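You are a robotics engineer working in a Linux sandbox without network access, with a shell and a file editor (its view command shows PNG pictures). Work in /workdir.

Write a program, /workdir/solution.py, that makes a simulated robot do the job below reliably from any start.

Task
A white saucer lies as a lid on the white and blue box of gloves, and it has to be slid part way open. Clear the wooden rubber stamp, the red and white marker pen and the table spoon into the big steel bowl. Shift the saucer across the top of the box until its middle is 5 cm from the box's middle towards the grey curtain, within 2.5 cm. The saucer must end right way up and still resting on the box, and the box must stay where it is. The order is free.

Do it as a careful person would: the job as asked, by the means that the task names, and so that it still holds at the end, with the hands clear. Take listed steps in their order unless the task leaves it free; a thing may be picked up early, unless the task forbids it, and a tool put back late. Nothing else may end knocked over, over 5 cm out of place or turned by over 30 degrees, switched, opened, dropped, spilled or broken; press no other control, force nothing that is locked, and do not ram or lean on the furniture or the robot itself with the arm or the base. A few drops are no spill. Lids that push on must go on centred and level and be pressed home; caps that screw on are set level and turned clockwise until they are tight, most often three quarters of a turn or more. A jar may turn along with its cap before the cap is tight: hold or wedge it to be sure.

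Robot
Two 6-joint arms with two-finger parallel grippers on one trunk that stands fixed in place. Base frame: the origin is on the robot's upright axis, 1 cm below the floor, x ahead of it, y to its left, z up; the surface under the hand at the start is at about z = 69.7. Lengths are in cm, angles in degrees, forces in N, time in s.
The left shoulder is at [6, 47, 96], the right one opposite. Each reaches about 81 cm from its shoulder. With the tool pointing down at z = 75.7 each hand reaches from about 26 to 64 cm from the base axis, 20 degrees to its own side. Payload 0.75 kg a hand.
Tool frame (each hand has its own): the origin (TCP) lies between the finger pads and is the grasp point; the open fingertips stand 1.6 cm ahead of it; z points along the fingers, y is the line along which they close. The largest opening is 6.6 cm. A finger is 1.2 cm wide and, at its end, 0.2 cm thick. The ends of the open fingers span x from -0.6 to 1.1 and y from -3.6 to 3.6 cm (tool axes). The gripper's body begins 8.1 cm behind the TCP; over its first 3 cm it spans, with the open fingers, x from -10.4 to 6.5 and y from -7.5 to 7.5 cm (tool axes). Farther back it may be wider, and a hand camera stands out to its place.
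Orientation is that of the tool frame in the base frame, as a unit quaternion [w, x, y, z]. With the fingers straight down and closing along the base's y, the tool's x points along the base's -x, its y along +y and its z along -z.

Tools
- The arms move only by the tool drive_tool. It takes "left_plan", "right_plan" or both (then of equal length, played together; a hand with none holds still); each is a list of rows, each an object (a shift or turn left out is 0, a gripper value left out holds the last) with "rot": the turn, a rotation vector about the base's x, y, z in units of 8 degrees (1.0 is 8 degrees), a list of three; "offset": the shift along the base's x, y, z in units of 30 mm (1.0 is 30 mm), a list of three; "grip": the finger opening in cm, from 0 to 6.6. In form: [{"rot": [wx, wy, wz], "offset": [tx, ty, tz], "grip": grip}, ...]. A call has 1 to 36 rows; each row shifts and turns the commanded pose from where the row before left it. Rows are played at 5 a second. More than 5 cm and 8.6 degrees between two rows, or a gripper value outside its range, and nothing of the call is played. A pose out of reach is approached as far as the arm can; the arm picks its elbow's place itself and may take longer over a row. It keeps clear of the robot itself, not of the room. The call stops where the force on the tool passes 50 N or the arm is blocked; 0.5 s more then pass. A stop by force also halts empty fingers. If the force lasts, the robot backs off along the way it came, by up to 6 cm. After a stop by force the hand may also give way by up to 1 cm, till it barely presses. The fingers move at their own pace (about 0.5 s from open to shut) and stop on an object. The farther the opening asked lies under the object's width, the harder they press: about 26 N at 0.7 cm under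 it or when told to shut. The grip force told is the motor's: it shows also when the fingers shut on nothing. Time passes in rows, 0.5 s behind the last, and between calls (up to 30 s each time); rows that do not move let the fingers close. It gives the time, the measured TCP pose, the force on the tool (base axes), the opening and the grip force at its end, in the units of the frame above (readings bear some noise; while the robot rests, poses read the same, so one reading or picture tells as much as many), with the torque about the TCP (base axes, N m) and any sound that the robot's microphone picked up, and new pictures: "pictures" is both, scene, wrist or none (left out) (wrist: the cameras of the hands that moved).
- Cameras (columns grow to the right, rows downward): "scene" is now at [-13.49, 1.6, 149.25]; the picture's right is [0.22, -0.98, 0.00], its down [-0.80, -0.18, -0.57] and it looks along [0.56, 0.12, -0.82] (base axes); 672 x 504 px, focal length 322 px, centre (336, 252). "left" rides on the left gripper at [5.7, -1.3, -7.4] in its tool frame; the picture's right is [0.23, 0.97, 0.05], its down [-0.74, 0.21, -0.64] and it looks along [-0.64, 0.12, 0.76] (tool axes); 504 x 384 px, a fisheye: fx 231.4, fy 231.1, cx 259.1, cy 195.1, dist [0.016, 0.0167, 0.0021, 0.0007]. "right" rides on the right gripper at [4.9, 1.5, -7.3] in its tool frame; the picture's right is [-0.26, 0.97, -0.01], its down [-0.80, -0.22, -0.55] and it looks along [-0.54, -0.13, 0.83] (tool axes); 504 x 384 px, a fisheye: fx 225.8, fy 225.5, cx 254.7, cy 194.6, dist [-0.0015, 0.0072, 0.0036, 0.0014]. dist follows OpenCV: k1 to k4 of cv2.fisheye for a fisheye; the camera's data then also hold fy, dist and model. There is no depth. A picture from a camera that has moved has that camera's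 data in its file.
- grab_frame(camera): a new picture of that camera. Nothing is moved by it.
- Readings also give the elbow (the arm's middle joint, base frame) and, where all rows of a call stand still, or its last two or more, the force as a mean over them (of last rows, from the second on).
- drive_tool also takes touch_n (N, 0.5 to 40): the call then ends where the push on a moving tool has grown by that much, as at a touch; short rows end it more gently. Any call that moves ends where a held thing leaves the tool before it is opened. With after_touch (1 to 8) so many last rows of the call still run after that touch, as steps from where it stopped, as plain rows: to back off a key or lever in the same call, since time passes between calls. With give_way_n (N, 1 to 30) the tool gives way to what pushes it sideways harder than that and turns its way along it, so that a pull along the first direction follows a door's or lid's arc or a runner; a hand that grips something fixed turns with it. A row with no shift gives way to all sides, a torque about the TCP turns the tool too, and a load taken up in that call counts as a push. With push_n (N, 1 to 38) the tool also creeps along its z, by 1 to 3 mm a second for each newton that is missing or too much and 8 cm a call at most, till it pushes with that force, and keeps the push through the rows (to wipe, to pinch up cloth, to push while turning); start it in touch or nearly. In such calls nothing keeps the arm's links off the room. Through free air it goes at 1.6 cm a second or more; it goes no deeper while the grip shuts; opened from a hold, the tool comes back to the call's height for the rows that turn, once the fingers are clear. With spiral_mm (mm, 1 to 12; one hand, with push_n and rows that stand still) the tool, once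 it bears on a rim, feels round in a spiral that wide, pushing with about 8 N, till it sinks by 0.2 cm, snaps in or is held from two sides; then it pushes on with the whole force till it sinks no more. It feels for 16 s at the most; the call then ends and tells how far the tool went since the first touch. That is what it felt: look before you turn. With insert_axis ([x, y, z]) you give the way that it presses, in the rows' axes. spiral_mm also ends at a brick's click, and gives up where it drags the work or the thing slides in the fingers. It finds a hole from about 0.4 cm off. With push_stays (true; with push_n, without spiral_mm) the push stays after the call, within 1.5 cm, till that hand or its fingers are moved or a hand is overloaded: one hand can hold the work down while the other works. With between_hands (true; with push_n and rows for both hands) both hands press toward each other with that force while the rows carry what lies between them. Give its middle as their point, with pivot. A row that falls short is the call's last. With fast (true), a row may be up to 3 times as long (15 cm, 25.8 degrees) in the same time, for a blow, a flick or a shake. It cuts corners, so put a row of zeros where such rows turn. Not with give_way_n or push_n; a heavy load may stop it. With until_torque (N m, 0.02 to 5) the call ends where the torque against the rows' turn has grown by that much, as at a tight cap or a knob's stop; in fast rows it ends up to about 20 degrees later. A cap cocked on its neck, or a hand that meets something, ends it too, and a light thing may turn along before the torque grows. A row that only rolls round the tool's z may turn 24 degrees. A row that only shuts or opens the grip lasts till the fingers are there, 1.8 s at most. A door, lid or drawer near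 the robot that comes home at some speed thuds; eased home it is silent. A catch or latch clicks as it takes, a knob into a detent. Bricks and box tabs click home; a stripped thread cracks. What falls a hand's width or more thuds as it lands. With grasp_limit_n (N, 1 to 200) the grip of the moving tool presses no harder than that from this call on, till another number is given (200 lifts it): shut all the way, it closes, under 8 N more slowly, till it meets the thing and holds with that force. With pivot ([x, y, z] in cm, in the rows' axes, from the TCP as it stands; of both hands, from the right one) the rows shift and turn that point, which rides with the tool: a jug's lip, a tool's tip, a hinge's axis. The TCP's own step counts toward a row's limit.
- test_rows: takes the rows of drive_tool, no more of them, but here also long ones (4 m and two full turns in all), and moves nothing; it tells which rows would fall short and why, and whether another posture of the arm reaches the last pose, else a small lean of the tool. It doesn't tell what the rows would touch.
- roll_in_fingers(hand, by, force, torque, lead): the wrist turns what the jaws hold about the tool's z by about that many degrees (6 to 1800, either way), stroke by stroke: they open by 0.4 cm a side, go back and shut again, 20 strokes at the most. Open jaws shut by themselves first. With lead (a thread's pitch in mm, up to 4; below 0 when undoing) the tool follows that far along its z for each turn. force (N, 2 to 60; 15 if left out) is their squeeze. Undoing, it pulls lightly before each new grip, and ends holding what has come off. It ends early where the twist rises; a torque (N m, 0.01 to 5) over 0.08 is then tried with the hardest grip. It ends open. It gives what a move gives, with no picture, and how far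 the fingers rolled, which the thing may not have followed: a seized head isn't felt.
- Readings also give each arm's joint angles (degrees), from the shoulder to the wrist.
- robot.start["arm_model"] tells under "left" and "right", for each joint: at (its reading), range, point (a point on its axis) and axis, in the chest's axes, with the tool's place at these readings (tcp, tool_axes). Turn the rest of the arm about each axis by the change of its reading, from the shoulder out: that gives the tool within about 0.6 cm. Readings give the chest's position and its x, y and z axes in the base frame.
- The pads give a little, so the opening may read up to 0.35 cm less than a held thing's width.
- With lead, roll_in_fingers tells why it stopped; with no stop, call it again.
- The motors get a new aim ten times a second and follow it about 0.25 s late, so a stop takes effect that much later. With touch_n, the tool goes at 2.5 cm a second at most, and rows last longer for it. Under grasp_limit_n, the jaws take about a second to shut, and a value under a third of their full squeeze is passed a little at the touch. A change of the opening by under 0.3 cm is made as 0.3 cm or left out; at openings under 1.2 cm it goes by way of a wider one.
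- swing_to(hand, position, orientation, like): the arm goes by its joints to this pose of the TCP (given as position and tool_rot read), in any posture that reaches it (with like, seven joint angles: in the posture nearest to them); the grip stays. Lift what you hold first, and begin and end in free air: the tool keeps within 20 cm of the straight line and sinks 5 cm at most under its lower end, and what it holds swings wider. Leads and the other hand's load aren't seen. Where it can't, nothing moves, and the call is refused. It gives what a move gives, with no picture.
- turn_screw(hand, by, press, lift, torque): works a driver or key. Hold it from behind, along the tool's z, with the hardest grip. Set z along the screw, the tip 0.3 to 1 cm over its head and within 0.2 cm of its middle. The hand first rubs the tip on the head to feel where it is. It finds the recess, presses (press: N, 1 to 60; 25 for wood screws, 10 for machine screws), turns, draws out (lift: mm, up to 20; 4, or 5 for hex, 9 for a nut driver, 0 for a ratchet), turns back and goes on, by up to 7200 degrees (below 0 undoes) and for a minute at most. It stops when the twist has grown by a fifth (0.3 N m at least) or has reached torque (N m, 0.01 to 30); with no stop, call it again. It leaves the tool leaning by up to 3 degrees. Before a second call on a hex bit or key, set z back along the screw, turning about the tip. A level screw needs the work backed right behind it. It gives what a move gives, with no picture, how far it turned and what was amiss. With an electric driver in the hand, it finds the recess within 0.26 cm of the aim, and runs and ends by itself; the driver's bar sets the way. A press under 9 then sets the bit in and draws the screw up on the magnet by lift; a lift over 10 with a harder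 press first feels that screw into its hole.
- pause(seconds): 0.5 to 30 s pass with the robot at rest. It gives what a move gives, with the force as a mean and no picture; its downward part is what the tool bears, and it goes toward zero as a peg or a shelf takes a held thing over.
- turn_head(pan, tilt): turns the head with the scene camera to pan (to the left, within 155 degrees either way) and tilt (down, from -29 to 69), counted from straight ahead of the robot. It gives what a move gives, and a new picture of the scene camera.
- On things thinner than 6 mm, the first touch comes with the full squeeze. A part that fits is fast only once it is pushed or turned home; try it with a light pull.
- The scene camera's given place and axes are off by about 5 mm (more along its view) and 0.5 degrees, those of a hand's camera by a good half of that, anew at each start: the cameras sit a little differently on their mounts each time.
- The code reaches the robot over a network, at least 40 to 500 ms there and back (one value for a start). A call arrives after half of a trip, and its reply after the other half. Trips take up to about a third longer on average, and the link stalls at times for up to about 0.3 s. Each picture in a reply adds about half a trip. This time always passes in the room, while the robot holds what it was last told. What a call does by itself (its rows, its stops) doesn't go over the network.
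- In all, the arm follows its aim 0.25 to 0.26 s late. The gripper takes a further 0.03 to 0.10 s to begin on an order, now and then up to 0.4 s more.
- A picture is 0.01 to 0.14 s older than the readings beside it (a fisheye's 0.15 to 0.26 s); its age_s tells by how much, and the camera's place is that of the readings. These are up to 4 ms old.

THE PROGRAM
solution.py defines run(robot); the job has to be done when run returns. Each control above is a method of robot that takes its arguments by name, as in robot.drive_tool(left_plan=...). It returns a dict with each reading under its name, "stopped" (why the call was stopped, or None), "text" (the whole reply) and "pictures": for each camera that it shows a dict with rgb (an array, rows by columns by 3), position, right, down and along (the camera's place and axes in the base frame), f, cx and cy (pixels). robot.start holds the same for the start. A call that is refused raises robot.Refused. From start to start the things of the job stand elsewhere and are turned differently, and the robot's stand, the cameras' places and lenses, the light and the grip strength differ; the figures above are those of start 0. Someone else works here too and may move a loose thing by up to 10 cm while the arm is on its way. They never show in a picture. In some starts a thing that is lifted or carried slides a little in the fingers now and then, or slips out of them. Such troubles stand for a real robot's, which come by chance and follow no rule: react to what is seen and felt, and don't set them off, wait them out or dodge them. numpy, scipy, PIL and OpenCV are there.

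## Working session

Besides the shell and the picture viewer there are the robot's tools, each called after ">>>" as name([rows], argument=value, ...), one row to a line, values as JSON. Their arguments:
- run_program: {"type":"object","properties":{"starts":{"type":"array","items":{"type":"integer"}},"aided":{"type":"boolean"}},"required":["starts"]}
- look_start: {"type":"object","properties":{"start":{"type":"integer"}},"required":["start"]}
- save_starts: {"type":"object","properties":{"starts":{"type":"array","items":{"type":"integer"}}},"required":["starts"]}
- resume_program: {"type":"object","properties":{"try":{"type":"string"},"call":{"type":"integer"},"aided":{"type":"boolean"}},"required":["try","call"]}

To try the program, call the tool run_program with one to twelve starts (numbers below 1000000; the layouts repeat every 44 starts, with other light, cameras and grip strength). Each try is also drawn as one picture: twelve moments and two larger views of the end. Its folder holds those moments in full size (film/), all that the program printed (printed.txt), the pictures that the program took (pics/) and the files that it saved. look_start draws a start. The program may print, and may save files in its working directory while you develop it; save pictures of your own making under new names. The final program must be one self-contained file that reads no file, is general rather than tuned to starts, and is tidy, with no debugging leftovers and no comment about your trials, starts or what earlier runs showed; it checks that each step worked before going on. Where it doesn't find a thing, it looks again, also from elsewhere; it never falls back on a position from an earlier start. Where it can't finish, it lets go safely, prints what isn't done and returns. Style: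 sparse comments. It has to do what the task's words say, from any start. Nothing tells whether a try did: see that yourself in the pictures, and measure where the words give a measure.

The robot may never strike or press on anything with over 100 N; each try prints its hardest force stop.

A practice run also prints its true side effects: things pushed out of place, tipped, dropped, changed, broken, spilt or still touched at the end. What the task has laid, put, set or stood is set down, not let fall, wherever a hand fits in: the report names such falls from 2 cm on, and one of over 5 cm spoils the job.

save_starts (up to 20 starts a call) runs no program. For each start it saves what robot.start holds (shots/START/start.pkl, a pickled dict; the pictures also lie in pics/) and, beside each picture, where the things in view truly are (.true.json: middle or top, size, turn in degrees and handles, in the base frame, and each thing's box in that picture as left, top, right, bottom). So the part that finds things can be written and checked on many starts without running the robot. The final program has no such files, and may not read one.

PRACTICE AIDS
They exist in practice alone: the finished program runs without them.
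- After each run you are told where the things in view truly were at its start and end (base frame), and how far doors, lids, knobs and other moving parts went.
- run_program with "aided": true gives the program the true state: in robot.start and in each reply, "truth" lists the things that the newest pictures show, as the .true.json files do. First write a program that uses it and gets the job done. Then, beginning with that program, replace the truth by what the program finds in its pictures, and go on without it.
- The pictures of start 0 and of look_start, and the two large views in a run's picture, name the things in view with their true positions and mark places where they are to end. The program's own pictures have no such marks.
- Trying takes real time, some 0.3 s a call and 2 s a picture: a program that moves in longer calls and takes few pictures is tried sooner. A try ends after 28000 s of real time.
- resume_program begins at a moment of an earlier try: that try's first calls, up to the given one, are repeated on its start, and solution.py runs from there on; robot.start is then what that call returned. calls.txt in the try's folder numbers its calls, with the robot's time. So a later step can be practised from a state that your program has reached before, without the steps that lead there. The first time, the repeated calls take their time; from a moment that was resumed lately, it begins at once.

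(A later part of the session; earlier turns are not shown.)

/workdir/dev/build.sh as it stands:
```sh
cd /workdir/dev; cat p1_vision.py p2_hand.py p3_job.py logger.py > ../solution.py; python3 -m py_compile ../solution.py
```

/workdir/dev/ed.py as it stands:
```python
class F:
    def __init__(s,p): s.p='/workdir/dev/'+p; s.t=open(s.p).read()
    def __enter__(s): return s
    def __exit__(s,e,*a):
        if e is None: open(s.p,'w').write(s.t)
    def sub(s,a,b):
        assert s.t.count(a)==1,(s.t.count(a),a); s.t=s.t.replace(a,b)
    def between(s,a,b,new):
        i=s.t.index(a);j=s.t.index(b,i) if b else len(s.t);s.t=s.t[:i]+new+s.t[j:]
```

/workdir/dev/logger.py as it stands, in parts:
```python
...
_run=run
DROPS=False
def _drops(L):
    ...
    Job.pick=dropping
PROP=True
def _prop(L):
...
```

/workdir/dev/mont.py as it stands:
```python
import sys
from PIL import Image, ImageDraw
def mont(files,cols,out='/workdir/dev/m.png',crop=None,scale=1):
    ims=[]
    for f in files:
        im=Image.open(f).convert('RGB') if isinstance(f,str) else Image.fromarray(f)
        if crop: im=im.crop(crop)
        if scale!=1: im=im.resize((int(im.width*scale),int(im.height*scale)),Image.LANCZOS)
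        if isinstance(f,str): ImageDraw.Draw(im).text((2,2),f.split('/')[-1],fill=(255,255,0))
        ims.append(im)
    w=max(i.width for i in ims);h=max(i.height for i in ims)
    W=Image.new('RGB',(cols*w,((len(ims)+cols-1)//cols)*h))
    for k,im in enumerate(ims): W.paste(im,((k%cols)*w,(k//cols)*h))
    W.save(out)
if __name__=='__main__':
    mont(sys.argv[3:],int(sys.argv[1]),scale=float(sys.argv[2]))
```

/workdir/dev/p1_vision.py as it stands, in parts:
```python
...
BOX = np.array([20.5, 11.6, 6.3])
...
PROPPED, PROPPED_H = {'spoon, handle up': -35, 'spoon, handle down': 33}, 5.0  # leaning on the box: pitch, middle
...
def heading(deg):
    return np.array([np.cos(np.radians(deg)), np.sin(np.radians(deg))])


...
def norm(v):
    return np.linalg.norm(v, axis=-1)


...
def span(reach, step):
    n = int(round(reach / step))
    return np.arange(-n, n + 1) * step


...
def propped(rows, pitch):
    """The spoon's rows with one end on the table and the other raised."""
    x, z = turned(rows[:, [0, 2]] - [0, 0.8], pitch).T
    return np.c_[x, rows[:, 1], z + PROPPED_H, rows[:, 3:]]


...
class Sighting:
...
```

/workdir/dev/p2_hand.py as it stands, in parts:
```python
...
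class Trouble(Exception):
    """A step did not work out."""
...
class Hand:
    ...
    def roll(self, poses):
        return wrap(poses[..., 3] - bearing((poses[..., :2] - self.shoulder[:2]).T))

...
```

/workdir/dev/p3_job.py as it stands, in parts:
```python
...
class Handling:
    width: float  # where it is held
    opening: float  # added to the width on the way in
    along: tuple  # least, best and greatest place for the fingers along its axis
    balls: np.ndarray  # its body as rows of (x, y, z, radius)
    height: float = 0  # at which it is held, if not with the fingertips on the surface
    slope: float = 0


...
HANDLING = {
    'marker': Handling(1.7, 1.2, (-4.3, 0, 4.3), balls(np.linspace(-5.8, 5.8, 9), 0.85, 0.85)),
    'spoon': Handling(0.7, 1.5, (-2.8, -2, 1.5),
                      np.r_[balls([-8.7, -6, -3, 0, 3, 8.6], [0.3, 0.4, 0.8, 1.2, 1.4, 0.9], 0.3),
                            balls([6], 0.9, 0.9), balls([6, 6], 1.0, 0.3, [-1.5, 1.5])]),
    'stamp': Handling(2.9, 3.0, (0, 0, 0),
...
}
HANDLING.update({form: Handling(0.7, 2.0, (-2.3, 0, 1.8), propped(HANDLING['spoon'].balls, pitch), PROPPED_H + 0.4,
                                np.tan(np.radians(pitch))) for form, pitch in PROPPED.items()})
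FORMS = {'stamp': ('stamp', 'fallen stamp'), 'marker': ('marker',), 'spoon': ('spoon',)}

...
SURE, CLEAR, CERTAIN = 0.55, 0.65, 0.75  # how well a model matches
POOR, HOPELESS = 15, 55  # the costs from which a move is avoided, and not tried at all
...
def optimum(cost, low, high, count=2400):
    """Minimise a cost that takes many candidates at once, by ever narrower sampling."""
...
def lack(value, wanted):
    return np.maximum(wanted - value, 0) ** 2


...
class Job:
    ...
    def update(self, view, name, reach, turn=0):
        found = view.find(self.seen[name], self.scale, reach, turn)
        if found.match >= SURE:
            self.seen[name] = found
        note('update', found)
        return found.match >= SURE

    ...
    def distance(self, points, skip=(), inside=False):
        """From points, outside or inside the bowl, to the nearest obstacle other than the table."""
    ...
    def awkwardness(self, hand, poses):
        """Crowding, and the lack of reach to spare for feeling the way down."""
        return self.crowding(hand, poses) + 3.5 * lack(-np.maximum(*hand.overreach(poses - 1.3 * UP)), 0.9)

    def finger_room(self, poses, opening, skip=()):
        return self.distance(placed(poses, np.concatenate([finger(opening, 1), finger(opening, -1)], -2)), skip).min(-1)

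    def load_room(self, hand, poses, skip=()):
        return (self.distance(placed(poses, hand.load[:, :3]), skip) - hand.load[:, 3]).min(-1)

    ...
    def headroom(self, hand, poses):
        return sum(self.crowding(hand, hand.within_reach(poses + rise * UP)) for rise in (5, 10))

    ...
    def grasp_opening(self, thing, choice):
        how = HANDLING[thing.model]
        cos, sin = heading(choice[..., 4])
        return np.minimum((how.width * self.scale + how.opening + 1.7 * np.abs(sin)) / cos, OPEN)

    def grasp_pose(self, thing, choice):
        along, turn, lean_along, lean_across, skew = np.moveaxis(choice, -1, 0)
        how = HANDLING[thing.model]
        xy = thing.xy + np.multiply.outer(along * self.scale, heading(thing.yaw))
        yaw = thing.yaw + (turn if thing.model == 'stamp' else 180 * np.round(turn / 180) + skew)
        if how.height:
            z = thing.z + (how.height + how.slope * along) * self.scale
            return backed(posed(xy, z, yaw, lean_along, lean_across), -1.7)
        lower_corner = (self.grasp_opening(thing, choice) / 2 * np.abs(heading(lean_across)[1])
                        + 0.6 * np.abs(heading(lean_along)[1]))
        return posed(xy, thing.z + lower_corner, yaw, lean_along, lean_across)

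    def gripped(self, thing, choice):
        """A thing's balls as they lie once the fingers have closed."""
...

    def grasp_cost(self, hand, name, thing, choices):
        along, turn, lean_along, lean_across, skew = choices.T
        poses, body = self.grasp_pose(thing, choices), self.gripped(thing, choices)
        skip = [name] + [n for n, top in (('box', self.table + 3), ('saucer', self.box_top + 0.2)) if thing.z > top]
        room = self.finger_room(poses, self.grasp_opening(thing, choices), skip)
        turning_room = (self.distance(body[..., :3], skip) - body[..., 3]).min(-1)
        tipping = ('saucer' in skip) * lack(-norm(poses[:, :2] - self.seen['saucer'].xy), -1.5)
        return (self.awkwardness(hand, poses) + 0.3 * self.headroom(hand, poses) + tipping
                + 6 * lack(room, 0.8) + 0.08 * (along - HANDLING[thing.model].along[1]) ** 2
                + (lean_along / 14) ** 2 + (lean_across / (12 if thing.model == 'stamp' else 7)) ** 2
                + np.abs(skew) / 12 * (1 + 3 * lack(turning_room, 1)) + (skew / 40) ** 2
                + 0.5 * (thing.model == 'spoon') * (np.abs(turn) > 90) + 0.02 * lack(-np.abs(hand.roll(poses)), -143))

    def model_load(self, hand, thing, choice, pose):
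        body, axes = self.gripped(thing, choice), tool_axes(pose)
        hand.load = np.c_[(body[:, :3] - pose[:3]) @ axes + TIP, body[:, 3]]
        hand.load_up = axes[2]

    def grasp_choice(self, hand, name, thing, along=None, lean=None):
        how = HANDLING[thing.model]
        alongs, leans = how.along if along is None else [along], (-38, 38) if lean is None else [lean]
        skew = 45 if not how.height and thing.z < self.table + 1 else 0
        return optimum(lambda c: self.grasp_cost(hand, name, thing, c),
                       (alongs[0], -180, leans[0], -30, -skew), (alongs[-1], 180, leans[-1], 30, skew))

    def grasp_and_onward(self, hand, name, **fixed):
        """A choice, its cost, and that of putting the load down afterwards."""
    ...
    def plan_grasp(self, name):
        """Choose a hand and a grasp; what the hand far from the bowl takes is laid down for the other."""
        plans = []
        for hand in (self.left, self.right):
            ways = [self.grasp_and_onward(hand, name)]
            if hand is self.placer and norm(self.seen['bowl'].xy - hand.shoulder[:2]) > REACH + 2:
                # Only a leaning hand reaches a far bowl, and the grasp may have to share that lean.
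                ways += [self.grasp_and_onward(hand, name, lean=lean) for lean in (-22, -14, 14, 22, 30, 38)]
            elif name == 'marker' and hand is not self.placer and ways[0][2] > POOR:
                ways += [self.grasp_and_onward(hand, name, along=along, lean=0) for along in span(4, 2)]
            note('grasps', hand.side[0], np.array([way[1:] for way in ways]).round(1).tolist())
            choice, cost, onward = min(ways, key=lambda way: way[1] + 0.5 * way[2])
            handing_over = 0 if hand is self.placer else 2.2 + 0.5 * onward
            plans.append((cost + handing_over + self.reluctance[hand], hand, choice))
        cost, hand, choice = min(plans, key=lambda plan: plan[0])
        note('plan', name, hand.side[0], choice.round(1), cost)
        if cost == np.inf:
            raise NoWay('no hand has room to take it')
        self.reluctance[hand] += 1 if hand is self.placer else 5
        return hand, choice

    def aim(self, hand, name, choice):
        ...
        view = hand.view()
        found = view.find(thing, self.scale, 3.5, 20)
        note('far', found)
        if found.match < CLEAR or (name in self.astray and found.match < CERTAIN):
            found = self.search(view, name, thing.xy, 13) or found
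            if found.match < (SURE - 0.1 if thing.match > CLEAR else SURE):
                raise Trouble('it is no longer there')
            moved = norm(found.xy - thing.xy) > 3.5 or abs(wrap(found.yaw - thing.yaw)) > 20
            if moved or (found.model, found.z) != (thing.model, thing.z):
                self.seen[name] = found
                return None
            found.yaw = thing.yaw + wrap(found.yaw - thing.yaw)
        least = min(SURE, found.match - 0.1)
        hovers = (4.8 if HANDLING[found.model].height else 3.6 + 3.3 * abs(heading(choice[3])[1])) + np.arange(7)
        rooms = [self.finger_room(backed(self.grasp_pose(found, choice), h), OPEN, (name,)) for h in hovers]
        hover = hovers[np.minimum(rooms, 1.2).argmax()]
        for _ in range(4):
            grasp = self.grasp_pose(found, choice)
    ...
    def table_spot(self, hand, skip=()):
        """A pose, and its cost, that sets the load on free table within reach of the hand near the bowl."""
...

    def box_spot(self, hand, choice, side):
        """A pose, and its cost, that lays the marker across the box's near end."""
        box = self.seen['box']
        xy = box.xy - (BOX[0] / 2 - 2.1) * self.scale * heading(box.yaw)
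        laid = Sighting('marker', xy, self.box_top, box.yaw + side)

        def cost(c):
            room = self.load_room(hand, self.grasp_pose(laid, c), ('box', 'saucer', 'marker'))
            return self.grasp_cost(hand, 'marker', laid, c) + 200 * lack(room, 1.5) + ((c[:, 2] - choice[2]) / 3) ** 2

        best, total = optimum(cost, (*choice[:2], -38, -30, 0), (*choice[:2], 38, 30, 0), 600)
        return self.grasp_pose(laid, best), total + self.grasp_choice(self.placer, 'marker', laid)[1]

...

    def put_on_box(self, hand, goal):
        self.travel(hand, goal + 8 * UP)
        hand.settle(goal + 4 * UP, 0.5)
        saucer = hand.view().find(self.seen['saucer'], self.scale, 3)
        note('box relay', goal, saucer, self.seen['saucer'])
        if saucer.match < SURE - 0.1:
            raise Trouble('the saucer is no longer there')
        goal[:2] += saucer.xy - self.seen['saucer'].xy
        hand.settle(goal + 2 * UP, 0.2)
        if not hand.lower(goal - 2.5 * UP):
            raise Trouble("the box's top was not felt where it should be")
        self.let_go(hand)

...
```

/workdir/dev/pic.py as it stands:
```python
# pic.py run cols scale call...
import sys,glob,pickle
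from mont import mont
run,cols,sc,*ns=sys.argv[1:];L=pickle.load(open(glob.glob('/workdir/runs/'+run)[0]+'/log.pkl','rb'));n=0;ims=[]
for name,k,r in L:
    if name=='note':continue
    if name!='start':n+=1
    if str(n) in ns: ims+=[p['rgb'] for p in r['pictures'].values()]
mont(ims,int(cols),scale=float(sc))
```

>>> run_program(starts=[44,47,52,54,57,49], aided=true)

```text
start 44: the program ran to its end; ended at 295 s after 157 calls; force stops 0; side effects: none; picture: runs/030_start44/film.png
truly, at the start (base frame, cm): rubber stamp middle [37.7, -10.1, 80.3], turned 1.0 degrees; mixing bowl top [40.8, 14.9, 70.1], turned -9.0 degrees; marker pen middle [45.8, -9.3, 76.8], turned 91.0 degrees; spoon middle [29.5, -10.0, 76.8], turned -83.0 degrees; saucer middle [37.7, -9.3, 76.8], turned 1.0 degrees; box of nitrile gloves middle [37.7, -9.3, 72.8], turned 1.0 degrees; mixed cracker bag middle [46.3, -26.7, 87.7], turned -109.0 degrees; steel mixing bowl middle [40.8, 14.9, 75.6], turned -9.0 degrees; mixed cracker bag middle [50.4, -26.7, 88.2], turned -171.0 degrees; mixed cracker bag middle [44.6, -33.1, 85.5], turned -76.0 degrees; mixed cracker bag middle [52.9, -22.4, 85.6], turned -166.0 degrees; mixed cracker bag middle [45.6, -27.3, 82.2], turned -122.0 degrees; mixed cracker bag middle [50.3, -32.2, 87.8], turned -93.0 degrees; mixed cracker bag middle [47.3, -29.6, 83.0], turned -78.0 degrees; mixed cracker bag middle [50.3, -35.4, 88.6], turned 155.0 degrees; mixed cracker bag middle [50.9, -31.7, 85.8], turned 153.0 degrees
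truly, at the end (base frame, cm): rubber stamp middle [38.8, -8.1, 80.3], turned 0.0 degrees; mixing bowl top [40.8, 14.9, 70.1], turned -9.0 degrees; marker pen middle [45.8, -9.3, 76.8], turned 91.0 degrees; spoon middle [31.0, -17.2, 74.8], turned -83.0 degrees; saucer middle [38.8, -8.8, 76.8], turned 9.0 degrees; box of nitrile gloves middle [37.8, -9.4, 72.8], turned 1.0 degrees; mixed cracker bag middle [46.3, -26.7, 87.7], turned -109.0 degrees; mixed cracker bag middle [44.6, -33.1, 85.5], turned -76.0 degrees; mixed cracker bag middle [45.6, -27.3, 82.2], turned -122.0 degrees; mixed cracker bag middle [47.3, -29.6, 83.0], turned -78.0 degrees; mixed cracker bag middle [50.4, -26.7, 88.2], turned -171.0 degrees; mixed cracker bag middle [50.3, -32.2, 87.8], turned -93.0 degrees; mixed cracker bag middle [50.3, -35.4, 88.6], turned 155.0 degrees; mixed cracker bag middle [49.6, -31.1, 81.1], turned 178.0 degrees; mixed cracker bag middle [52.9, -22.4, 85.6], turned -166.0 degrees; mixed cracker bag middle [45.4, -30.5, 74.4], turned -96.0 degrees
truly, parts that move: sealer arm turns from -22 (shut) to 0 (open) degrees: -22 at the start, -22 to -22 on the way, -22 at the end; sealer timer dial turns from -120 (shut) to 120 (open) degrees: -85.7 at the start, -85.7 to -85.7 on the way, -85.7 at the end

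start 47: the program ran to its end; ended at 345 s after 170 calls; force stops 0; side effects: none; picture: runs/030_start47/film.png
truly, at the start (base frame, cm): rubber stamp middle [51.3, -13.7, 80.0], turned -1.0 degrees; mixing bowl top [42.7, 11.9, 69.5], turned -20.0 degrees; marker pen middle [59.6, -13.1, 76.4], turned 89.0 degrees; spoon middle [42.7, -14.0, 76.3], turned -80.0 degrees; saucer middle [51.3, -12.9, 76.4], turned -1.0 degrees; box of nitrile gloves middle [51.3, -12.9, 72.3], turned -1.0 degrees; mixed cracker bag middle [47.6, -30.7, 87.4], turned -111.0 degrees; mixed cracker bag middle [51.8, -31.0, 88.0], turned -173.0 degrees; steel mixing bowl middle [42.7, 11.9, 75.2], turned -20.0 degrees; mixed cracker bag middle [54.4, -26.7, 85.3], turned -168.0 degrees; mixed cracker bag middle [51.4, -36.5, 87.5], turned -96.0 degrees; mixed cracker bag middle [45.6, -37.2, 85.2], turned -78.0 degrees; mixed cracker bag middle [46.8, -31.4, 81.9], turned -124.0 degrees; mixed cracker bag middle [48.5, -33.7, 82.7], turned -80.0 degrees; mixed cracker bag middle [51.4, -39.7, 88.3], turned 151.0 degrees; mixed cracker bag middle [52.1, -36.1, 85.6], turned 151.0 degrees
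truly, at the end (base frame, cm): rubber stamp middle [51.3, -13.7, 80.0], turned -1.0 degrees; mixing bowl top [43.7, 14.3, 69.5], turned -19.0 degrees; marker pen middle [59.5, -13.1, 76.4], turned 89.0 degrees; spoon middle [41.2, 15.2, 73.8], turned -19.0 degrees; saucer middle [51.3, -12.9, 76.4], turned -1.0 degrees; box of nitrile gloves middle [51.3, -12.9, 72.3], turned -1.0 degrees; sealer arm middle [62.6, 32.7, 82.1], turned to -22.0 degrees (shut -22.0, open 0.0); steel mixing bowl middle [43.7, 14.3, 75.2], turned -19.0 degrees; sealer timer dial middle [48.4, 33.0, 71.4], turned to -85.7 degrees (shut -120.0, open 120.0); bag sealer middle [63.5, 28.7, 73.1], turned -1.0 degrees; bag sealer plug middle [58.2, 49.4, 78.8], turned -1.0 degrees; mixed cracker bag middle [45.6, -37.2, 85.2], turned -78.0 degrees; mixed cracker bag middle [51.3, -39.7, 88.3], turned 151.0 degrees; mixed cracker bag middle [47.6, -30.7, 87.4], turned -111.0 degrees; mixed cracker bag middle [51.4, -36.5, 87.5], turned -96.0 degrees; bag sealer cord middle [64.6, 43.8, 70.4]
truly, parts that move: sealer timer dial turns from -120 (shut) to 120 (open) degrees: -85.7 at the start, -85.7 to -85.7 on the way, -85.7 at the end; sealer arm turns from -22 (shut) to 0 (open) degrees: -22 at the start, -22 to -22 on the way, -22 at the end

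start 52: the program ran to its end; ended at 222 s after 109 calls; force stops 0; side effects: none; picture: runs/030_start52/film.png
truly, at the start (base frame, cm): rubber stamp middle [35.1, -7.0, 85.9], turned -1.0 degrees; mixing bowl top [43.6, 17.4, 74.8], turned 9.0 degrees; marker pen middle [43.9, -6.5, 82.2], turned 89.0 degrees; spoon middle [25.9, -6.4, 82.1], turned -86.0 degrees; saucer middle [35.1, -6.4, 82.2], turned -1.0 degrees; box of nitrile gloves middle [35.1, -6.4, 77.8], turned -1.0 degrees; mixed cracker bag middle [48.8, -28.3, 93.9], turned -110.0 degrees; steel mixing bowl middle [43.6, 17.4, 80.9], turned 9.0 degrees; mixed cracker bag middle [53.2, -28.4, 94.5], turned -173.0 degrees; mixed cracker bag middle [46.8, -35.2, 91.6], turned -77.0 degrees; mixed cracker bag middle [48.0, -29.0, 88.0], turned -124.0 degrees; mixed cracker bag middle [53.0, -34.4, 94.0], turned -95.0 degrees; mixed cracker bag middle [56.0, -23.8, 91.7], turned -167.0 degrees; mixed cracker bag middle [49.9, -31.5, 88.9], turned -79.0 degrees; mixed cracker bag middle [53.0, -37.8, 94.9], turned 152.0 degrees; mixed cracker bag middle [53.8, -24.6, 85.5], turned -142.0 degrees
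truly, at the end (base frame, cm): rubber stamp middle [35.0, -7.1, 85.9], turned -1.0 degrees; mixing bowl top [43.6, 17.4, 74.8], turned 9.0 degrees; marker pen middle [43.9, -6.5, 82.2], turned 89.0 degrees; spoon middle [40.8, 18.5, 79.5], turned -40.0 degrees; saucer middle [35.1, -6.4, 82.2], turned -1.0 degrees; box of nitrile gloves middle [35.1, -6.4, 77.8], turned -1.0 degrees; mixed cracker bag middle [46.8, -35.2, 91.6], turned -77.0 degrees; mixed cracker bag middle [53.0, -37.8, 94.9], turned 152.0 degrees; mixed cracker bag middle [48.8, -28.3, 93.9], turned -110.0 degrees; mixed cracker bag middle [53.0, -34.4, 94.0], turned -95.0 degrees; mixed cracker bag middle [51.5, -41.6, 90.3], turned -41.0 degrees; mixed cracker bag middle [49.9, -31.5, 88.9], turned -79.0 degrees; mixed cracker bag middle [53.2, -28.4, 94.5], turned -173.0 degrees; mixed cracker bag middle [53.8, -33.9, 91.9], turned 151.0 degrees; mixed cracker bag middle [48.0, -29.0, 88.0], turned -124.0 degrees; mixed cracker bag middle [48.0, -36.6, 84.8], turned -84.0 degrees
truly, parts that move: sealer arm turns from -22 (shut) to 0 (open) degrees: -22 at the start, -22 to -22 on the way, -22 at the end; sealer timer dial turns from -120 (shut) to 120 (open) degrees: -85.7 at the start, -85.7 to -85.7 on the way, -85.7 at the end

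start 54: the program ran to its end; ended at 209 s after 111 calls; force stops 0; side effects: none; picture: runs/030_start54/film.png
truly, at the start (base frame, cm): rubber stamp middle [43.9, -5.5, 86.8], turned 0.0 degrees; mixing bowl top [41.0, 18.9, 75.5], turned -4.0 degrees; marker pen middle [52.9, -4.5, 83.0], turned 90.0 degrees; spoon middle [34.4, -4.5, 82.9], turned -76.0 degrees; saucer middle [43.9, -4.6, 83.0], turned 0.0 degrees; box of nitrile gloves middle [43.9, -4.6, 78.5], turned 0.0 degrees; mixed cracker bag middle [45.9, -28.4, 94.9], turned -109.0 degrees; mixed cracker bag middle [50.4, -28.5, 95.5], turned -172.0 degrees; mixed cracker bag middle [45.2, -29.1, 88.9], turned -122.0 degrees; mixed cracker bag middle [53.1, -23.7, 92.6], turned -166.0 degrees; mixed cracker bag middle [44.1, -35.5, 92.5], turned -76.0 degrees; mixed cracker bag middle [47.1, -31.6, 89.8], turned -78.0 degrees; mixed cracker bag middle [50.2, -34.5, 95.0], turned -91.0 degrees; mixed cracker bag middle [50.9, -24.6, 86.3], turned -141.0 degrees; mixed cracker bag middle [50.4, -38.0, 95.8], turned 155.0 degrees; steel mixing bowl middle [41.0, 18.9, 81.6], turned -4.0 degrees
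truly, at the end (base frame, cm): rubber stamp middle [43.9, -5.6, 86.8], turned 1.0 degrees; mixing bowl top [41.6, 19.9, 75.5], turned -8.0 degrees; marker pen middle [52.9, -4.6, 83.0], turned 91.0 degrees; spoon middle [42.6, 17.4, 80.4], turned -49.0 degrees; saucer middle [43.9, -4.7, 83.0], turned 1.0 degrees; box of nitrile gloves middle [44.0, -4.7, 78.5], turned 1.0 degrees; mixed cracker bag middle [44.1, -35.5, 92.5], turned -76.0 degrees; mixed cracker bag middle [50.4, -38.0, 95.8], turned 155.0 degrees; mixed cracker bag middle [50.2, -34.5, 95.0], turned -91.0 degrees; mixed cracker bag middle [45.9, -28.4, 94.9], turned -109.0 degrees; mixed cracker bag middle [48.9, -41.9, 91.2], turned -40.0 degrees; mixed cracker bag middle [47.1, -31.6, 89.8], turned -78.0 degrees; mixed cracker bag middle [50.4, -28.5, 95.5], turned -172.0 degrees; mixed cracker bag middle [45.2, -29.1, 88.9], turned -122.0 degrees; mixed cracker bag middle [55.8, -42.9, 94.0], turned 61.0 degrees; mixed cracker bag middle [45.3, -36.9, 85.7], turned -83.0 degrees
truly, parts that move: sealer arm turns from -22 (shut) to 0 (open) degrees: -22 at the start, -22 to -22 on the way, -22 at the end; sealer timer dial turns from -120 (shut) to 120 (open) degrees: -85.7 at the start, -85.7 to -85.7 on the way, -85.7 at the end

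start 57: the program ran to its end; ended at 338 s after 138 calls; force stops 0; side effects: none; picture: runs/030_start57/film.png
truly, at the start (base frame, cm): rubber stamp middle [39.1, -19.8, 80.1], turned -7.0 degrees; mixing bowl top [46.3, 5.9, 69.7], turned 5.0 degrees; marker pen middle [47.4, -19.9, 76.6], turned 83.0 degrees; spoon middle [30.3, -18.4, 76.4], turned 85.0 degrees; saucer middle [39.2, -18.9, 76.6], turned -7.0 degrees; box of nitrile gloves middle [39.2, -18.9, 72.5], turned -7.0 degrees; steel mixing bowl middle [46.3, 5.9, 75.4], turned 5.0 degrees; mixed cracker bag middle [45.7, -35.9, 87.6], turned -117.0 degrees; mixed cracker bag middle [49.8, -36.5, 88.1], turned -178.0 degrees; mixed cracker bag middle [43.2, -42.1, 85.4], turned -83.0 degrees; mixed cracker bag middle [49.1, -42.0, 87.8], turned -102.0 degrees; mixed cracker bag middle [44.9, -36.5, 82.0], turned -130.0 degrees; mixed cracker bag middle [52.9, -32.5, 85.5], turned -174.0 degrees; mixed cracker bag middle [48.6, -45.2, 88.5], turned 146.0 degrees; mixed cracker bag middle [46.3, -39.0, 82.9], turned -85.0 degrees; mixed cracker bag middle [49.7, -41.6, 85.7], turned 145.0 degrees
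truly, at the end (base frame, cm): rubber stamp middle [39.2, -19.6, 80.1], turned -7.0 degrees; mixing bowl top [46.3, 5.9, 69.7], turned 5.0 degrees; marker pen middle [47.5, -19.8, 76.6], turned 83.0 degrees; spoon middle [46.7, 3.2, 74.0], turned 107.0 degrees; saucer middle [39.3, -18.8, 76.6], turned -7.0 degrees; box of nitrile gloves middle [39.3, -18.9, 72.5], turned -7.0 degrees; mixed cracker bag middle [52.9, -32.5, 85.5], turned -174.0 degrees; steel mixing bowl middle [46.3, 5.9, 75.4], turned 5.0 degrees; mixed cracker bag middle [50.7, -33.0, 79.7], turned -149.0 degrees; mixed cracker bag middle [49.8, -36.5, 88.1], turned -178.0 degrees; mixed cracker bag middle [45.7, -35.9, 87.6], turned -117.0 degrees; mixed cracker bag middle [59.4, -34.4, 85.8], turned 138.0 degrees; mixed cracker bag middle [57.0, -34.1, 79.0], turned 146.0 degrees; mixed cracker bag middle [55.8, -36.7, 85.9], turned 11.0 degrees; mixed cracker bag middle [44.9, -36.5, 82.0], turned -130.0 degrees; mixed cracker bag middle [54.6, -37.2, 82.8], turned -43.0 degrees
truly, parts that move: sealer arm turns from -22 (shut) to 0 (open) degrees: -22 at the start, -22 to -22 on the way, -22 at the end; sealer timer dial turns from -120 (shut) to 120 (open) degrees: -85.7 at the start, -85.7 to -85.7 on the way, -85.7 at the end

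start 49: the program ran to its end; ended at 313 s after 165 calls; force stops 0; side effects: none; picture: runs/030_start49/film.png
truly, at the start (base frame, cm): rubber stamp middle [33.0, -10.3, 81.3], turned -2.0 degrees; mixing bowl top [43.2, 14.1, 70.9], turned 7.0 degrees; marker pen middle [41.3, -9.9, 77.8], turned 88.0 degrees; spoon middle [24.6, -9.1, 77.7], turned -87.0 degrees; saucer middle [33.0, -9.6, 77.8], turned -2.0 degrees; box of nitrile gloves middle [33.0, -9.6, 73.7], turned -2.0 degrees; mixed cracker bag middle [46.0, -28.7, 88.8], turned -112.0 degrees; mixed cracker bag middle [50.1, -28.9, 89.4], turned -173.0 degrees; mixed cracker bag middle [44.0, -35.2, 86.6], turned -78.0 degrees; mixed cracker bag middle [49.8, -34.6, 88.9], turned -96.0 degrees; mixed cracker bag middle [45.2, -29.3, 83.3], turned -125.0 degrees; mixed cracker bag middle [49.6, -37.7, 89.8], turned 151.0 degrees; mixed cracker bag middle [52.8, -24.6, 86.7], turned -169.0 degrees; mixed cracker bag middle [46.9, -31.7, 84.1], turned -80.0 degrees; steel mixing bowl middle [43.2, 14.1, 76.6], turned 7.0 degrees; mixed cracker bag middle [56.1, -28.6, 87.1], turned 16.0 degrees
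truly, at the end (base frame, cm): rubber stamp middle [32.9, -10.8, 81.3], turned -3.0 degrees; mixing bowl top [43.5, 14.4, 70.9], turned 7.0 degrees; marker pen middle [41.2, -10.3, 77.8], turned 88.0 degrees; spoon middle [44.3, 14.8, 75.2], turned 171.0 degrees; saucer middle [33.0, -10.1, 77.8], turned -2.0 degrees; box of nitrile gloves middle [33.0, -9.8, 73.7], turned -2.0 degrees; mixed cracker bag middle [49.6, -37.7, 89.8], turned 151.0 degrees; mixed cracker bag middle [44.0, -35.2, 86.6], turned -78.0 degrees; mixed cracker bag middle [49.8, -34.6, 88.9], turned -96.0 degrees; mixed cracker bag middle [46.0, -28.7, 88.8], turned -112.0 degrees; mixed cracker bag middle [48.2, -41.2, 85.4], turned -42.0 degrees; mixed cracker bag middle [50.1, -28.9, 89.4], turned -173.0 degrees; mixed cracker bag middle [46.9, -31.7, 84.1], turned -80.0 degrees; mixed cracker bag middle [54.5, -42.5, 88.1], turned 58.0 degrees; mixed cracker bag middle [54.4, -36.7, 88.7], turned 1.0 degrees; mixed cracker bag middle [45.2, -29.3, 83.3], turned -125.0 degrees
truly, parts that move: sealer timer dial turns from -120 (shut) to 120 (open) degrees: -85.7 at the start, -85.7 to -85.7 on the way, -85.7 at the end; sealer arm turns from -22 (shut) to 0 (open) degrees: -22 at the start, -22 to -22 on the way, -22 at the end
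```

```bash
cd /workdir/dev; python3 ev.py '030_*' | sed 's/STOP stopped in row[^|]*/STOP /g; s/PRINT spoon://g' | cut -c1-1100
```

```text
== 030_start44 TRUE 1.00 69.7 | 22 plan spoon l  | 43 *spoon [-0.2,0.6,0.0] t14 | 43 STOP | 43  it is not in the fingers | 47 plan spoon l  | 70 PRINT DROP | 73 *spoon [-0.1,-0.6,-2.9] t36 | 73  it is not in the fingers | 79 plan spoon l  | 82 plan spoon l  | 96 *stamp [0.6,0.9,0.5] t12 | 96 *saucer [0.3,0.1,0.5] t12 | 97 *stamp [0.4,1.9,-0.1] t20 | 97 *saucer [0.1,0.1,0.4] t20 | 104 *stamp [0.5,0.9,-0.1] t30 | 104 *saucer [0.4,0.4,0.2] t26 | 105 *stamp [-0.4,-1.7,-0.3] t0 | 105 *saucer [0.3,-0.1,-1.1] t0 | 157 plan spoon l  | 157  no hand has room to take it | 157 PRINT False
== 030_start47 TRUE 1.02 69.1 | 25 plan spoon r  | 47 PRINT DROP | 48 *bowl [0.4,1.6,0.0] t0 | 49 *bowl [0.1,0.5,0.5] t7 | 50 *spoon [-0.4,-0.1,-3.2] t31 | 50 *bowl [0.2,0.5,-0.5] t0 | 50  it is not in the fingers | 58 plan spoon r  | 83 *spoon [0.6,0.3,-0.5] t17 | 88 plan spoon l  | 106 *spoon [0.1,0.3,0.9] t92 | 107 *spoon [-0.6,-0.7,4.6] t93 | 108 *spoon [0.0,-0.1,9.9] t94 | 110 *spoon [11.5,19.8,8.7] t94 | 112 *spoon [3.0,-1.3,-12.1] t93 | 114 *spoon [-0.5,0.1,-1.8] t93 | 118 *spoon [0.0,0.0,-0.8] t93 | 122 *spoon [-0.1,0.0,-0.7] t93 | 126 *spoon [0.0,0.1,-0.6] t93 | 130 *spoon [-0.1,-0.1,-0.7] t93 | 134 *spoon [0.0,0.2,-0.7] t93 | 138 *spoon [0.1,-0.2,-0.6] t93 | 144 *spoon [0.2,-0.2,-0.8] t94 | 148 *spoon [-1.2,0.7,-1.4] t18 | 149 *spoon [-0.9,0.5,-0.1] t28 | 170 PRINT True
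== 030_start49 TRUE 1.02 70.5 | 24 plan spoon l  | 47 PRINT DROP | 50 *spoon [-0.2,-2.3,-2.5] t33 | 50  it is not in the fingers | 56 plan spoon r  | 102 plan spoon l  | 160 *spoon [0.8,-0.3,-0.2] t12 | 165 PRINT True
== 030_start52 TRUE 1.09 74.4 | 22 plan spoon l  | 43 PRINT DROP | 46 *spoon [-0.2,-2.2,-3.1] t33 | 46  it is not in the fingers | 52 plan spoon l  | 104 *spoon [-0.2,0.7,-2.5] t31 | 109 PRINT True
== 030_start54 TRUE 1.10 75.1 | 25 plan spoon l  | 48 PRINT DROP | 51 *spoon [-0.4,0.6,-3.5] t28 | 51 *bowl [0.6,1.0,0.0] t0 | 51  it is not in the fingers | 57 plan spoon l  | 106 *spoon [-1.1,1.6,-2.3] t21 | 111 PRINT True
== 030_start57 TRUE 1.02 69.3 | 25 plan spoon r  | 48 PRINT DROP | 51 *spoon [0.0,0.4,-2.4] t41 | 51  it is not in the fingers | 55 plan spoon l  | 57 plan spoon l  | 70 *spoon [-0.6,-0.6,4.4] t43 | 71 *spoon [-0.1,0.1,10.1] t43 | 73 *spoon [12.2,23.0,5.5] t43 | 75 *spoon [4.0,-6.7,-11.9] t45 | 77 *spoon [-0.7,-0.5,-1.6] t45 | 79 *spoon [-0.1,0.0,-0.7] t45 | 85 *spoon [0.1,0.0,-0.7] t46 | 89 *spoon [0.0,0.1,-0.8] t46 | 93 *spoon [-0.1,0.0,-0.9] t46 | 97 *spoon [-0.1,0.0,-0.8] t46 | 104 *spoon [0.2,-0.1,-0.7] t47 | 107 *spoon [-0.1,0.0,-0.7] t47 | 111 *spoon [0.9,-0.4,-2.4] t33 | 138 PRINT True
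```

```bash
cd /workdir/dev; python3 tl.py 030_start44 70 160 | grep -vE ' (step|rim|unweight) ' | cut -c1-150 | head -48; grep -E '^(7[3-9]|8[0-4]) search <spoon' ../runs/030_start44/notes.txt | sed 's/<spoon//g'| cut -c1-260;  grep -E '^(5[5-9]|6.) (search <spoon|far|near|plan|down)' ../runs/030_start57/notes.txt | sed 's/<spoon//g'| cut -c1-260; python3 pic.py 030_start44 3 0.9 77 78 79 80 81 82 83 84 85 86 87 88
```

```text
70       TRUE spoon [29.4, -9.1, 81.4] yaw -86.0 tilt 13 [80.1, 82.7]
70 lifted 0.86
70 PRINT DROP
71       TRUE spoon [30.8, -16.1, 81.9] yaw -86.0 tilt 17 [78.9, 84.9]
72       TRUE spoon [31.1, -16.6, 77.7] yaw -85.0 tilt 18 [75.4, 79.9]
73       TRUE stamp [38.2, -10.0, 80.3] yaw 1.0 tilt 0 [76.6, 84.0]
73       TRUE spoon [31.0, -17.2, 74.8] yaw -84.0 tilt 36 [68.8, 80.8]
73       TRUE saucer [38.2, -9.3, 76.8] yaw 1.0 tilt 0 [76.0, 77.7]
73 PRINT spoon: it is not in the fingers
77 approach [ 0.02 -0.01  0.01]
79 grasps l [[25.1, 4.4]]
79 grasps r [[0.6, inf]]
79 plan spoon l [ -2.2  19.6 -37.1 -12.8   0. ] 27.10
79 approach [ 0.34 -1.06  0.86]
82 far <spoon, handle up 30.2,-14.1 z69.8 y-97 s0.46 m0.46>
82 grasps l [[12.5, 1.4]]
82 grasps r [[6.9, inf]]
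82 plan spoon l [ -0.6 -28.3  10.7  -7.9   0. ] 15.45
82 approach [ 0.02 -0.01  0.01]
84 far <spoon 37.9,-3.0 z76.1 y174 s0.56 m0.55>
86 near <spoon 39.1,-3.2 z76.1 y178 s0.61 m0.61> [37.36 -1.85 83.21] 7.05
94       TRUE stamp [38.2, -9.7, 80.5] yaw -1.0 tilt 4 [76.6, 84.4]
94       TRUE saucer [38.1, -9.3, 77.0] yaw -2.0 tilt 4 [75.6, 78.4]
95       TRUE stamp [38.1, -9.5, 80.6] yaw -5.0 tilt 6 [76.6, 84.6]
95       TRUE saucer [38.0, -9.2, 77.1] yaw -6.0 tilt 6 [75.4, 78.8]
96       TRUE stamp [38.3, -9.2, 80.8] yaw -5.0 tilt 12 [76.7, 85.0]
96       TRUE saucer [38.0, -9.2, 77.3] yaw -6.0 tilt 12 [74.8, 79.8]
97       TRUE stamp [38.7, -7.3, 80.7] yaw -13.0 tilt 20 [76.4, 84.9]
97       TRUE saucer [38.1, -9.1, 77.7] yaw -6.0 tilt 20 [74.2, 81.1]
98       TRUE stamp [38.8, -7.1, 80.6] yaw -13.0 tilt 24 [76.4, 84.9]
98       TRUE saucer [38.1, -9.0, 77.8] yaw -6.0 tilt 24 [73.8, 81.7]
101 eased -0.01 -0.20
101 down -0.63 [ 0.47 -0.36 -0.63] [ 39.71  -3.24  76.4  178.   -10.46   8.23]
104       TRUE stamp [39.2, -6.4, 80.6] yaw -12.0 tilt 30 [76.4, 84.8]
104       TRUE saucer [38.5, -8.7, 77.9] yaw -4.0 tilt 26 [73.7, 82.0]
104 grip 0.00 25.40 [ 0.45 -0.33 -0.48]
104 lift [-0.55  0.51]
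105       TRUE stamp [38.8, -8.1, 80.3] yaw 0.0 tilt 0 [76.6, 84.0]
105       TRUE saucer [38.8, -8.8, 76.8] yaw 9.0 tilt 0 [76.0, 77.7]
105 lifted 0.00
107 bowl plan [0.85 0.51] [ 41.42  15.61  73.57 206.87  -3.12   3.37] 0.87 0.00
109 bowl far <bowl 42.1,15.4 z69.8 y0 s0.57 m0.53>
111 bowl near <bowl floor 41.9,15.1 z69.8 y0 s0.48 m0.33>
151 approach [ 0.02 -0.01  0.01]
153 approach [ 0.02 -0.01  0.01]
155 approach [ 0.02 -0.01  0.01]
157 grasps l [[inf, inf]]
157 grasps r [[4.3, inf]]
77 search  34.0,-16.2 z69.8 y-109 s0.64 m0.63>  30.6,-13.5 z76.1 y-108 s0.63 m0.62>  36.9,-12.8 z77.4 y-175 s0.37 m0.36> , handle up 31.0,-17.3 z69.8 y-85 s0.69 m0.67> , handle down 29.6,-3.9 z69.8 y-177 s0.59 m0.58>
79 search  31.1,-15.4 z69.8 y-91 s0.63 m0.62>  30.2,-15.5 z76.1 y-96 s0.47 m0.47>  37.2,-6.5 z77.4 y-152 s0.30 m0.22> , handle up 30.6,-16.7 z69.8 y-86 s0.71 m0.70> , handle down 30.4,-17.0 z69.8 y93 s0.49 m0.48>
82 search  38.4,-23.7 z69.8 y143 s0.35 m0.34>  38.3,-4.4 z76.1 y171 s0.60 m0.71>  39.4,-5.3 z77.4 y-11 s0.30 m0.29> , handle up 29.9,-15.2 z69.8 y-81 s0.46 m0.45> , handle down 30.1,-16.4 z69.8 y110 s0.47 m0.46>
84 search  47.2,4.0 z69.8 y-1 s0.40 m0.49>  39.5,-3.1 z76.1 y-1 s0.51 m0.52>  36.5,-7.9 z77.4 y172 s0.22 m0.22> , handle up 40.7,-3.4 z69.8 y-6 s0.57 m0.56> , handle down 37.7,-3.2 z69.8 y5 s0.58 m0.57>
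55 search  34.2,-11.9 z69.3 y110 s0.78 m0.76>  30.5,-11.6 z75.7 y110 s0.81 m0.79>  37.2,-20.5 z77.0 y164 s0.35 m0.34> , handle up 31.7,-11.5 z69.3 y89 s0.83 m0.81> , handle down 53.0,-30.9 z69.3 y160 s0.59 m0.58>
55 plan spoon l [  1.5 177.8 -17.7  -0.8   0. ] 3.24
57 far  30.7,-11.8 z75.7 y102 s0.62 m0.61>
57 search  32.3,-11.2 z69.3 y101 s0.62 m0.62>  30.6,-11.9 z75.7 y102 s0.62 m0.61>  42.6,-20.5 z77.0 y152 s0.28 m0.27> , handle up 31.3,-11.2 z69.3 y90 s0.74 m0.73> , handle down 30.9,-9.4 z69.3 y111 s0.62 m0.61>
57 plan spoon l [   1.7 -112.   -23.2   -9.1    0. ] 9.36
59 far , handle up 31.6,-11.6 z69.3 y92 s0.72 m0.70>
59 search  32.5,-11.7 z69.3 y100 s0.57 m0.59>  30.8,-10.6 z75.7 y100 s0.59 m0.59>  42.2,-21.0 z77.0 y136 s0.31 m0.31> , handle up 31.6,-11.5 z69.3 y92 s0.70 m0.70> , handle down 31.1,-8.0 z69.3 y111 s0.58 m0.57>
61 near , handle up 32.2,-11.4 z69.3 y91 s0.67 m0.66> [30.97 -8.32 76.5 ] 4.80
```

View /workdir/dev/m.png

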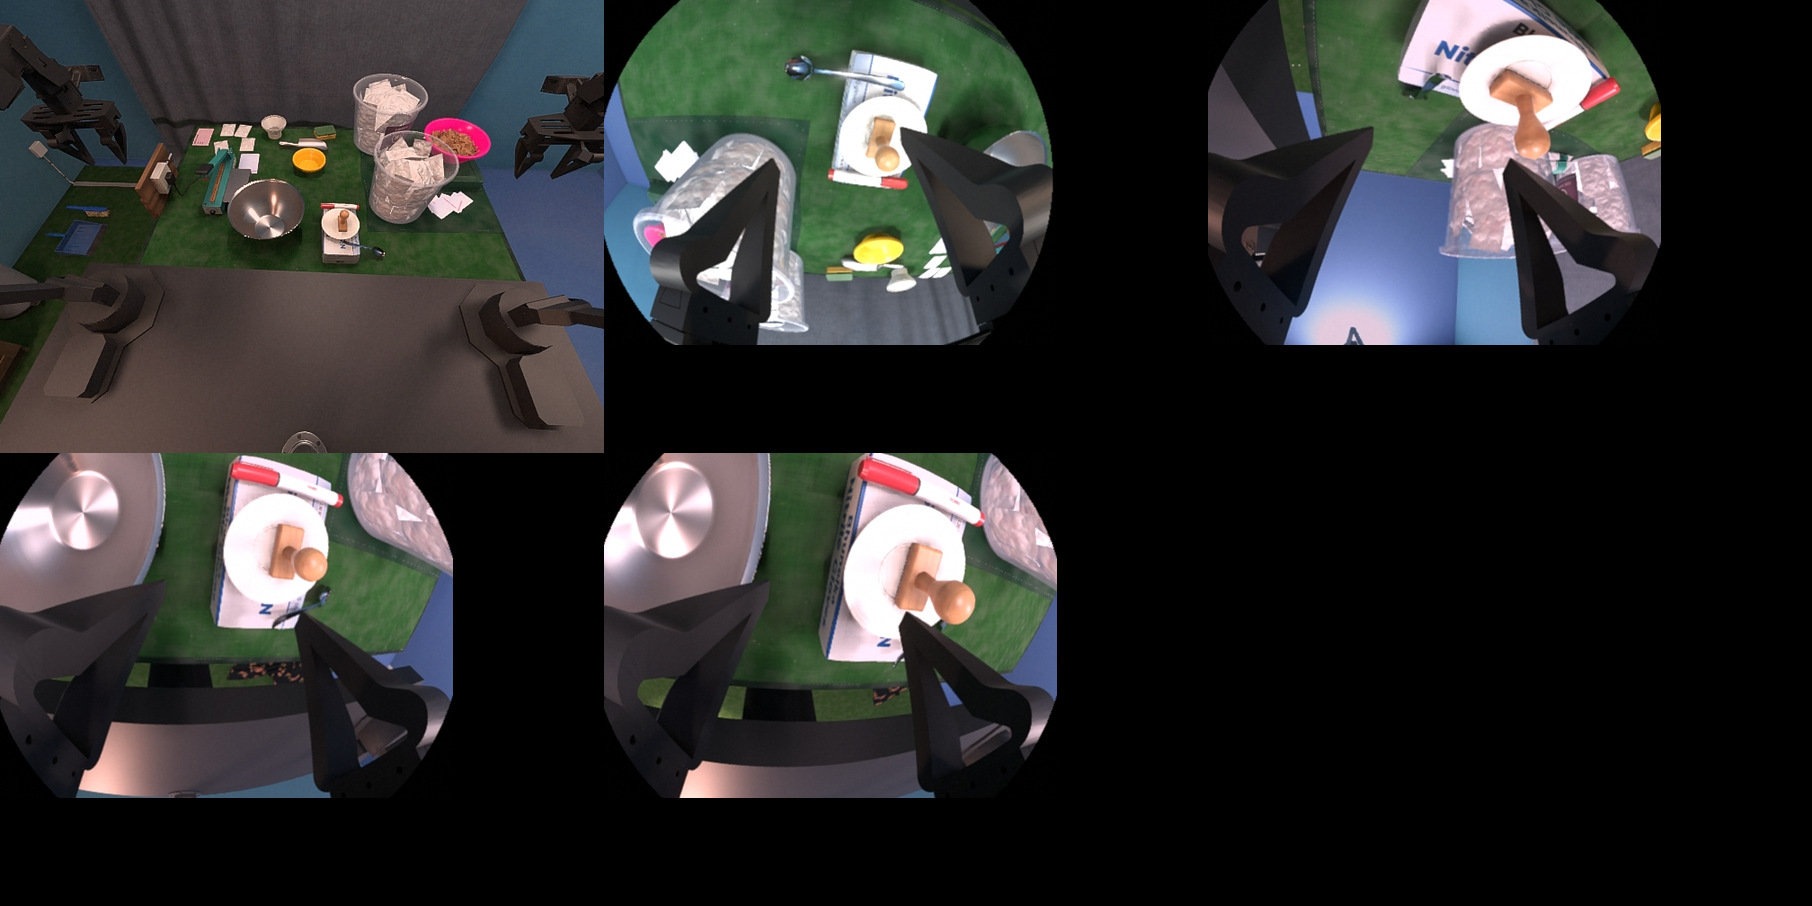

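```bash
cd /workdir/dev; python3 - <<'E'
from ed import F
with F('p3_job.py') as f:
    f.between("    def grasp_cost(self","    def model_load",'''    def grasp_cost(self, hand, name, thing, choices):
        along, turn, lean_along, lean_across, skew = choices.T
        how, reverse = HANDLING[thing.model], np.abs(turn) > 90
        poses, body = self.grasp_pose(thing, choices), self.gripped(thing, choices)
        skip = [name] + [n for n, top in (('box', self.table + 3), ('saucer', self.box_top + 0.2)) if thing.z > top]
        room = self.finger_room(poses, self.grasp_opening(thing, choices), skip)
        turning_room = (self.distance(body[..., :3], skip) - body[..., 3]).min(-1)
        tipping = ('saucer' in skip) * lack(-norm(poses[:, :2] - self.seen['saucer'].xy), -1.5)
        seen_end_on = bool(how.pitch) * lack(np.where(reverse, -how.pitch, how.pitch) + lean_along, -25)
        return (self.awkwardness(hand, poses) + 0.3 * self.headroom(hand, poses) + tipping + 0.03 * seen_end_on
                + 6 * lack(room, 0.8) + 0.08 * (along - how.along[1]) ** 2
                + (lean_along / 14) ** 2 + (lean_across / (12 if thing.model == 'stamp' else 7)) ** 2
                + np.abs(skew) / 12 * (1 + 3 * lack(turning_room, 1)) + (skew / 40) ** 2
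                + 0.5 * (thing.model == 'spoon') * reverse + 0.02 * lack(-np.abs(hand.roll(poses)), -143))

''')
    f.sub("    slope: float = 0\n","    pitch: float = 0\n")
    f.between("HANDLING.update(","FORMS =","""HANDLING.update({form: Handling(0.7, 2.0, (-2.3, 0, 1.8), propped(HANDLING['spoon'].balls, pitch),
                                PROPPED_H + 0.4, pitch) for form, pitch in PROPPED.items()})
""")
    f.sub("how.slope * along","np.tan(np.radians(how.pitch)) * along")
    f.sub("""            if moved or (found.model, found.z) != (thing.model, thing.z):
""","""            if moved and found.score < CLEAR:
                raise Trouble('it is no longer there')
            if moved or (found.model, found.z) != (thing.model, thing.z):
""")
    f.sub("elif name == 'marker' and hand is not self.placer and ways[0][2] > POOR:","elif name != 'stamp' and hand is not self.placer and ways[0][2] > POOR:")
    f.sub("""                ways += [self.grasp_and_onward(hand, name, along=along, lean=0) for along in span(4, 2)]
""","""                alongs = HANDLING[self.seen[name].model].along
                ways += [self.grasp_and_onward(hand, name, along=along, lean=0) for along in alongs]
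""")
    f.between("    def box_spot(self","    def put_on_box",'''    def box_spot(self, hand, name, choice, side):
        """A pose, and its cost, that lays a rod across the box's near end."""
        box = self.seen['box']
        xy = box.xy - (BOX[0] / 2 - 2.1) * self.scale * heading(box.yaw)
        laid = Sighting(name, xy, self.box_top, box.yaw + side)

        def cost(c):
            room = self.load_room(hand, self.grasp_pose(laid, c), ('box', 'saucer', name))
            return self.grasp_cost(hand, name, laid, c) + 200 * lack(room, 1.5) + ((c[:, 2] - choice[2]) / 3) ** 2

        best, total = optimum(cost, (*choice[:2], -38, -30, 0), (*choice[:2], 38, 30, 0), 600)
        return self.grasp_pose(laid, best), total + self.grasp_choice(self.placer, name, laid)[1]

    def plan_handover(self, hand, name, choice):
        """How, where and at what cost the load is laid down for the other hand."""
        plans = [(self.put_on_table, *self.table_spot(hand, (name,)))]
        if plans[0][2] > POOR and (name == 'marker' or (name == 'spoon' and name in self.astray)):
            plans += [(self.put_on_box, *self.box_spot(hand, name, choice, side)) for side in (-90, 90)]
        return min(plans, key=lambda plan: plan[2])

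''')
E
sed -i 's/^PROP=True/PROP=False/; s/^DROPS=False/DROPS=True/' logger.py; sh build.sh; awk 'length>120' p1_vision.py p2_hand.py p3_job.py; sed -n '/    def aim(self/,/return found, hover/p' p3_job.py
```

```text
    def aim(self, hand, name, choice):
        """Bring the open fingers over a thing by the hand's camera; tell whether it still lay as planned."""
        thing = self.seen[name]
        grasp = self.grasp_pose(thing, choice)
        self.approach(hand, backed(grasp, 13), grasp)
        view = hand.view()
        found = view.find(thing, self.scale, 3.5, 20)
        note('far', found)
        if found.match < CLEAR or (name in self.astray and found.match < CERTAIN):
            found = self.search(view, name, thing.xy, 13) or found
            if found.match < (SURE - 0.1 if thing.match > CLEAR else SURE):
                raise Trouble('it is no longer there')
            moved = norm(found.xy - thing.xy) > 3.5 or abs(wrap(found.yaw - thing.yaw)) > 20
            if moved and found.score < CLEAR:
                raise Trouble('it is no longer there')
            if moved or (found.model, found.z) != (thing.model, thing.z):
                self.seen[name] = found
                return None
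            found.yaw = thing.yaw + wrap(found.yaw - thing.yaw)
        least = min(SURE, found.match - 0.1)
        hovers = (4.8 if HANDLING[found.model].height else 3.6 + 3.3 * abs(heading(choice[3])[1])) + np.arange(7)
        rooms = [self.finger_room(backed(self.grasp_pose(found, choice), h), OPEN, (name,)) for h in hovers]
        hover = hovers[np.minimum(rooms, 1.2).argmax()]
        for _ in range(4):
            grasp = self.grasp_pose(found, choice)
            hand.settle(backed(grasp, hover), 0.5)
            last, found = found, hand.view().find(found, self.scale, 2.4, 10, stretch=0.075)
            note('near', found, hand.tip, hover)
            if found.match < least:
                raise Trouble('it is no longer there')
            off = np.abs(turned(found.xy - last.xy, -grasp[3]))
            if off[0] < 1.5 and off[1] < 0.8 and abs(found.yaw - last.yaw) < 6:
                break
        return found, hover
```

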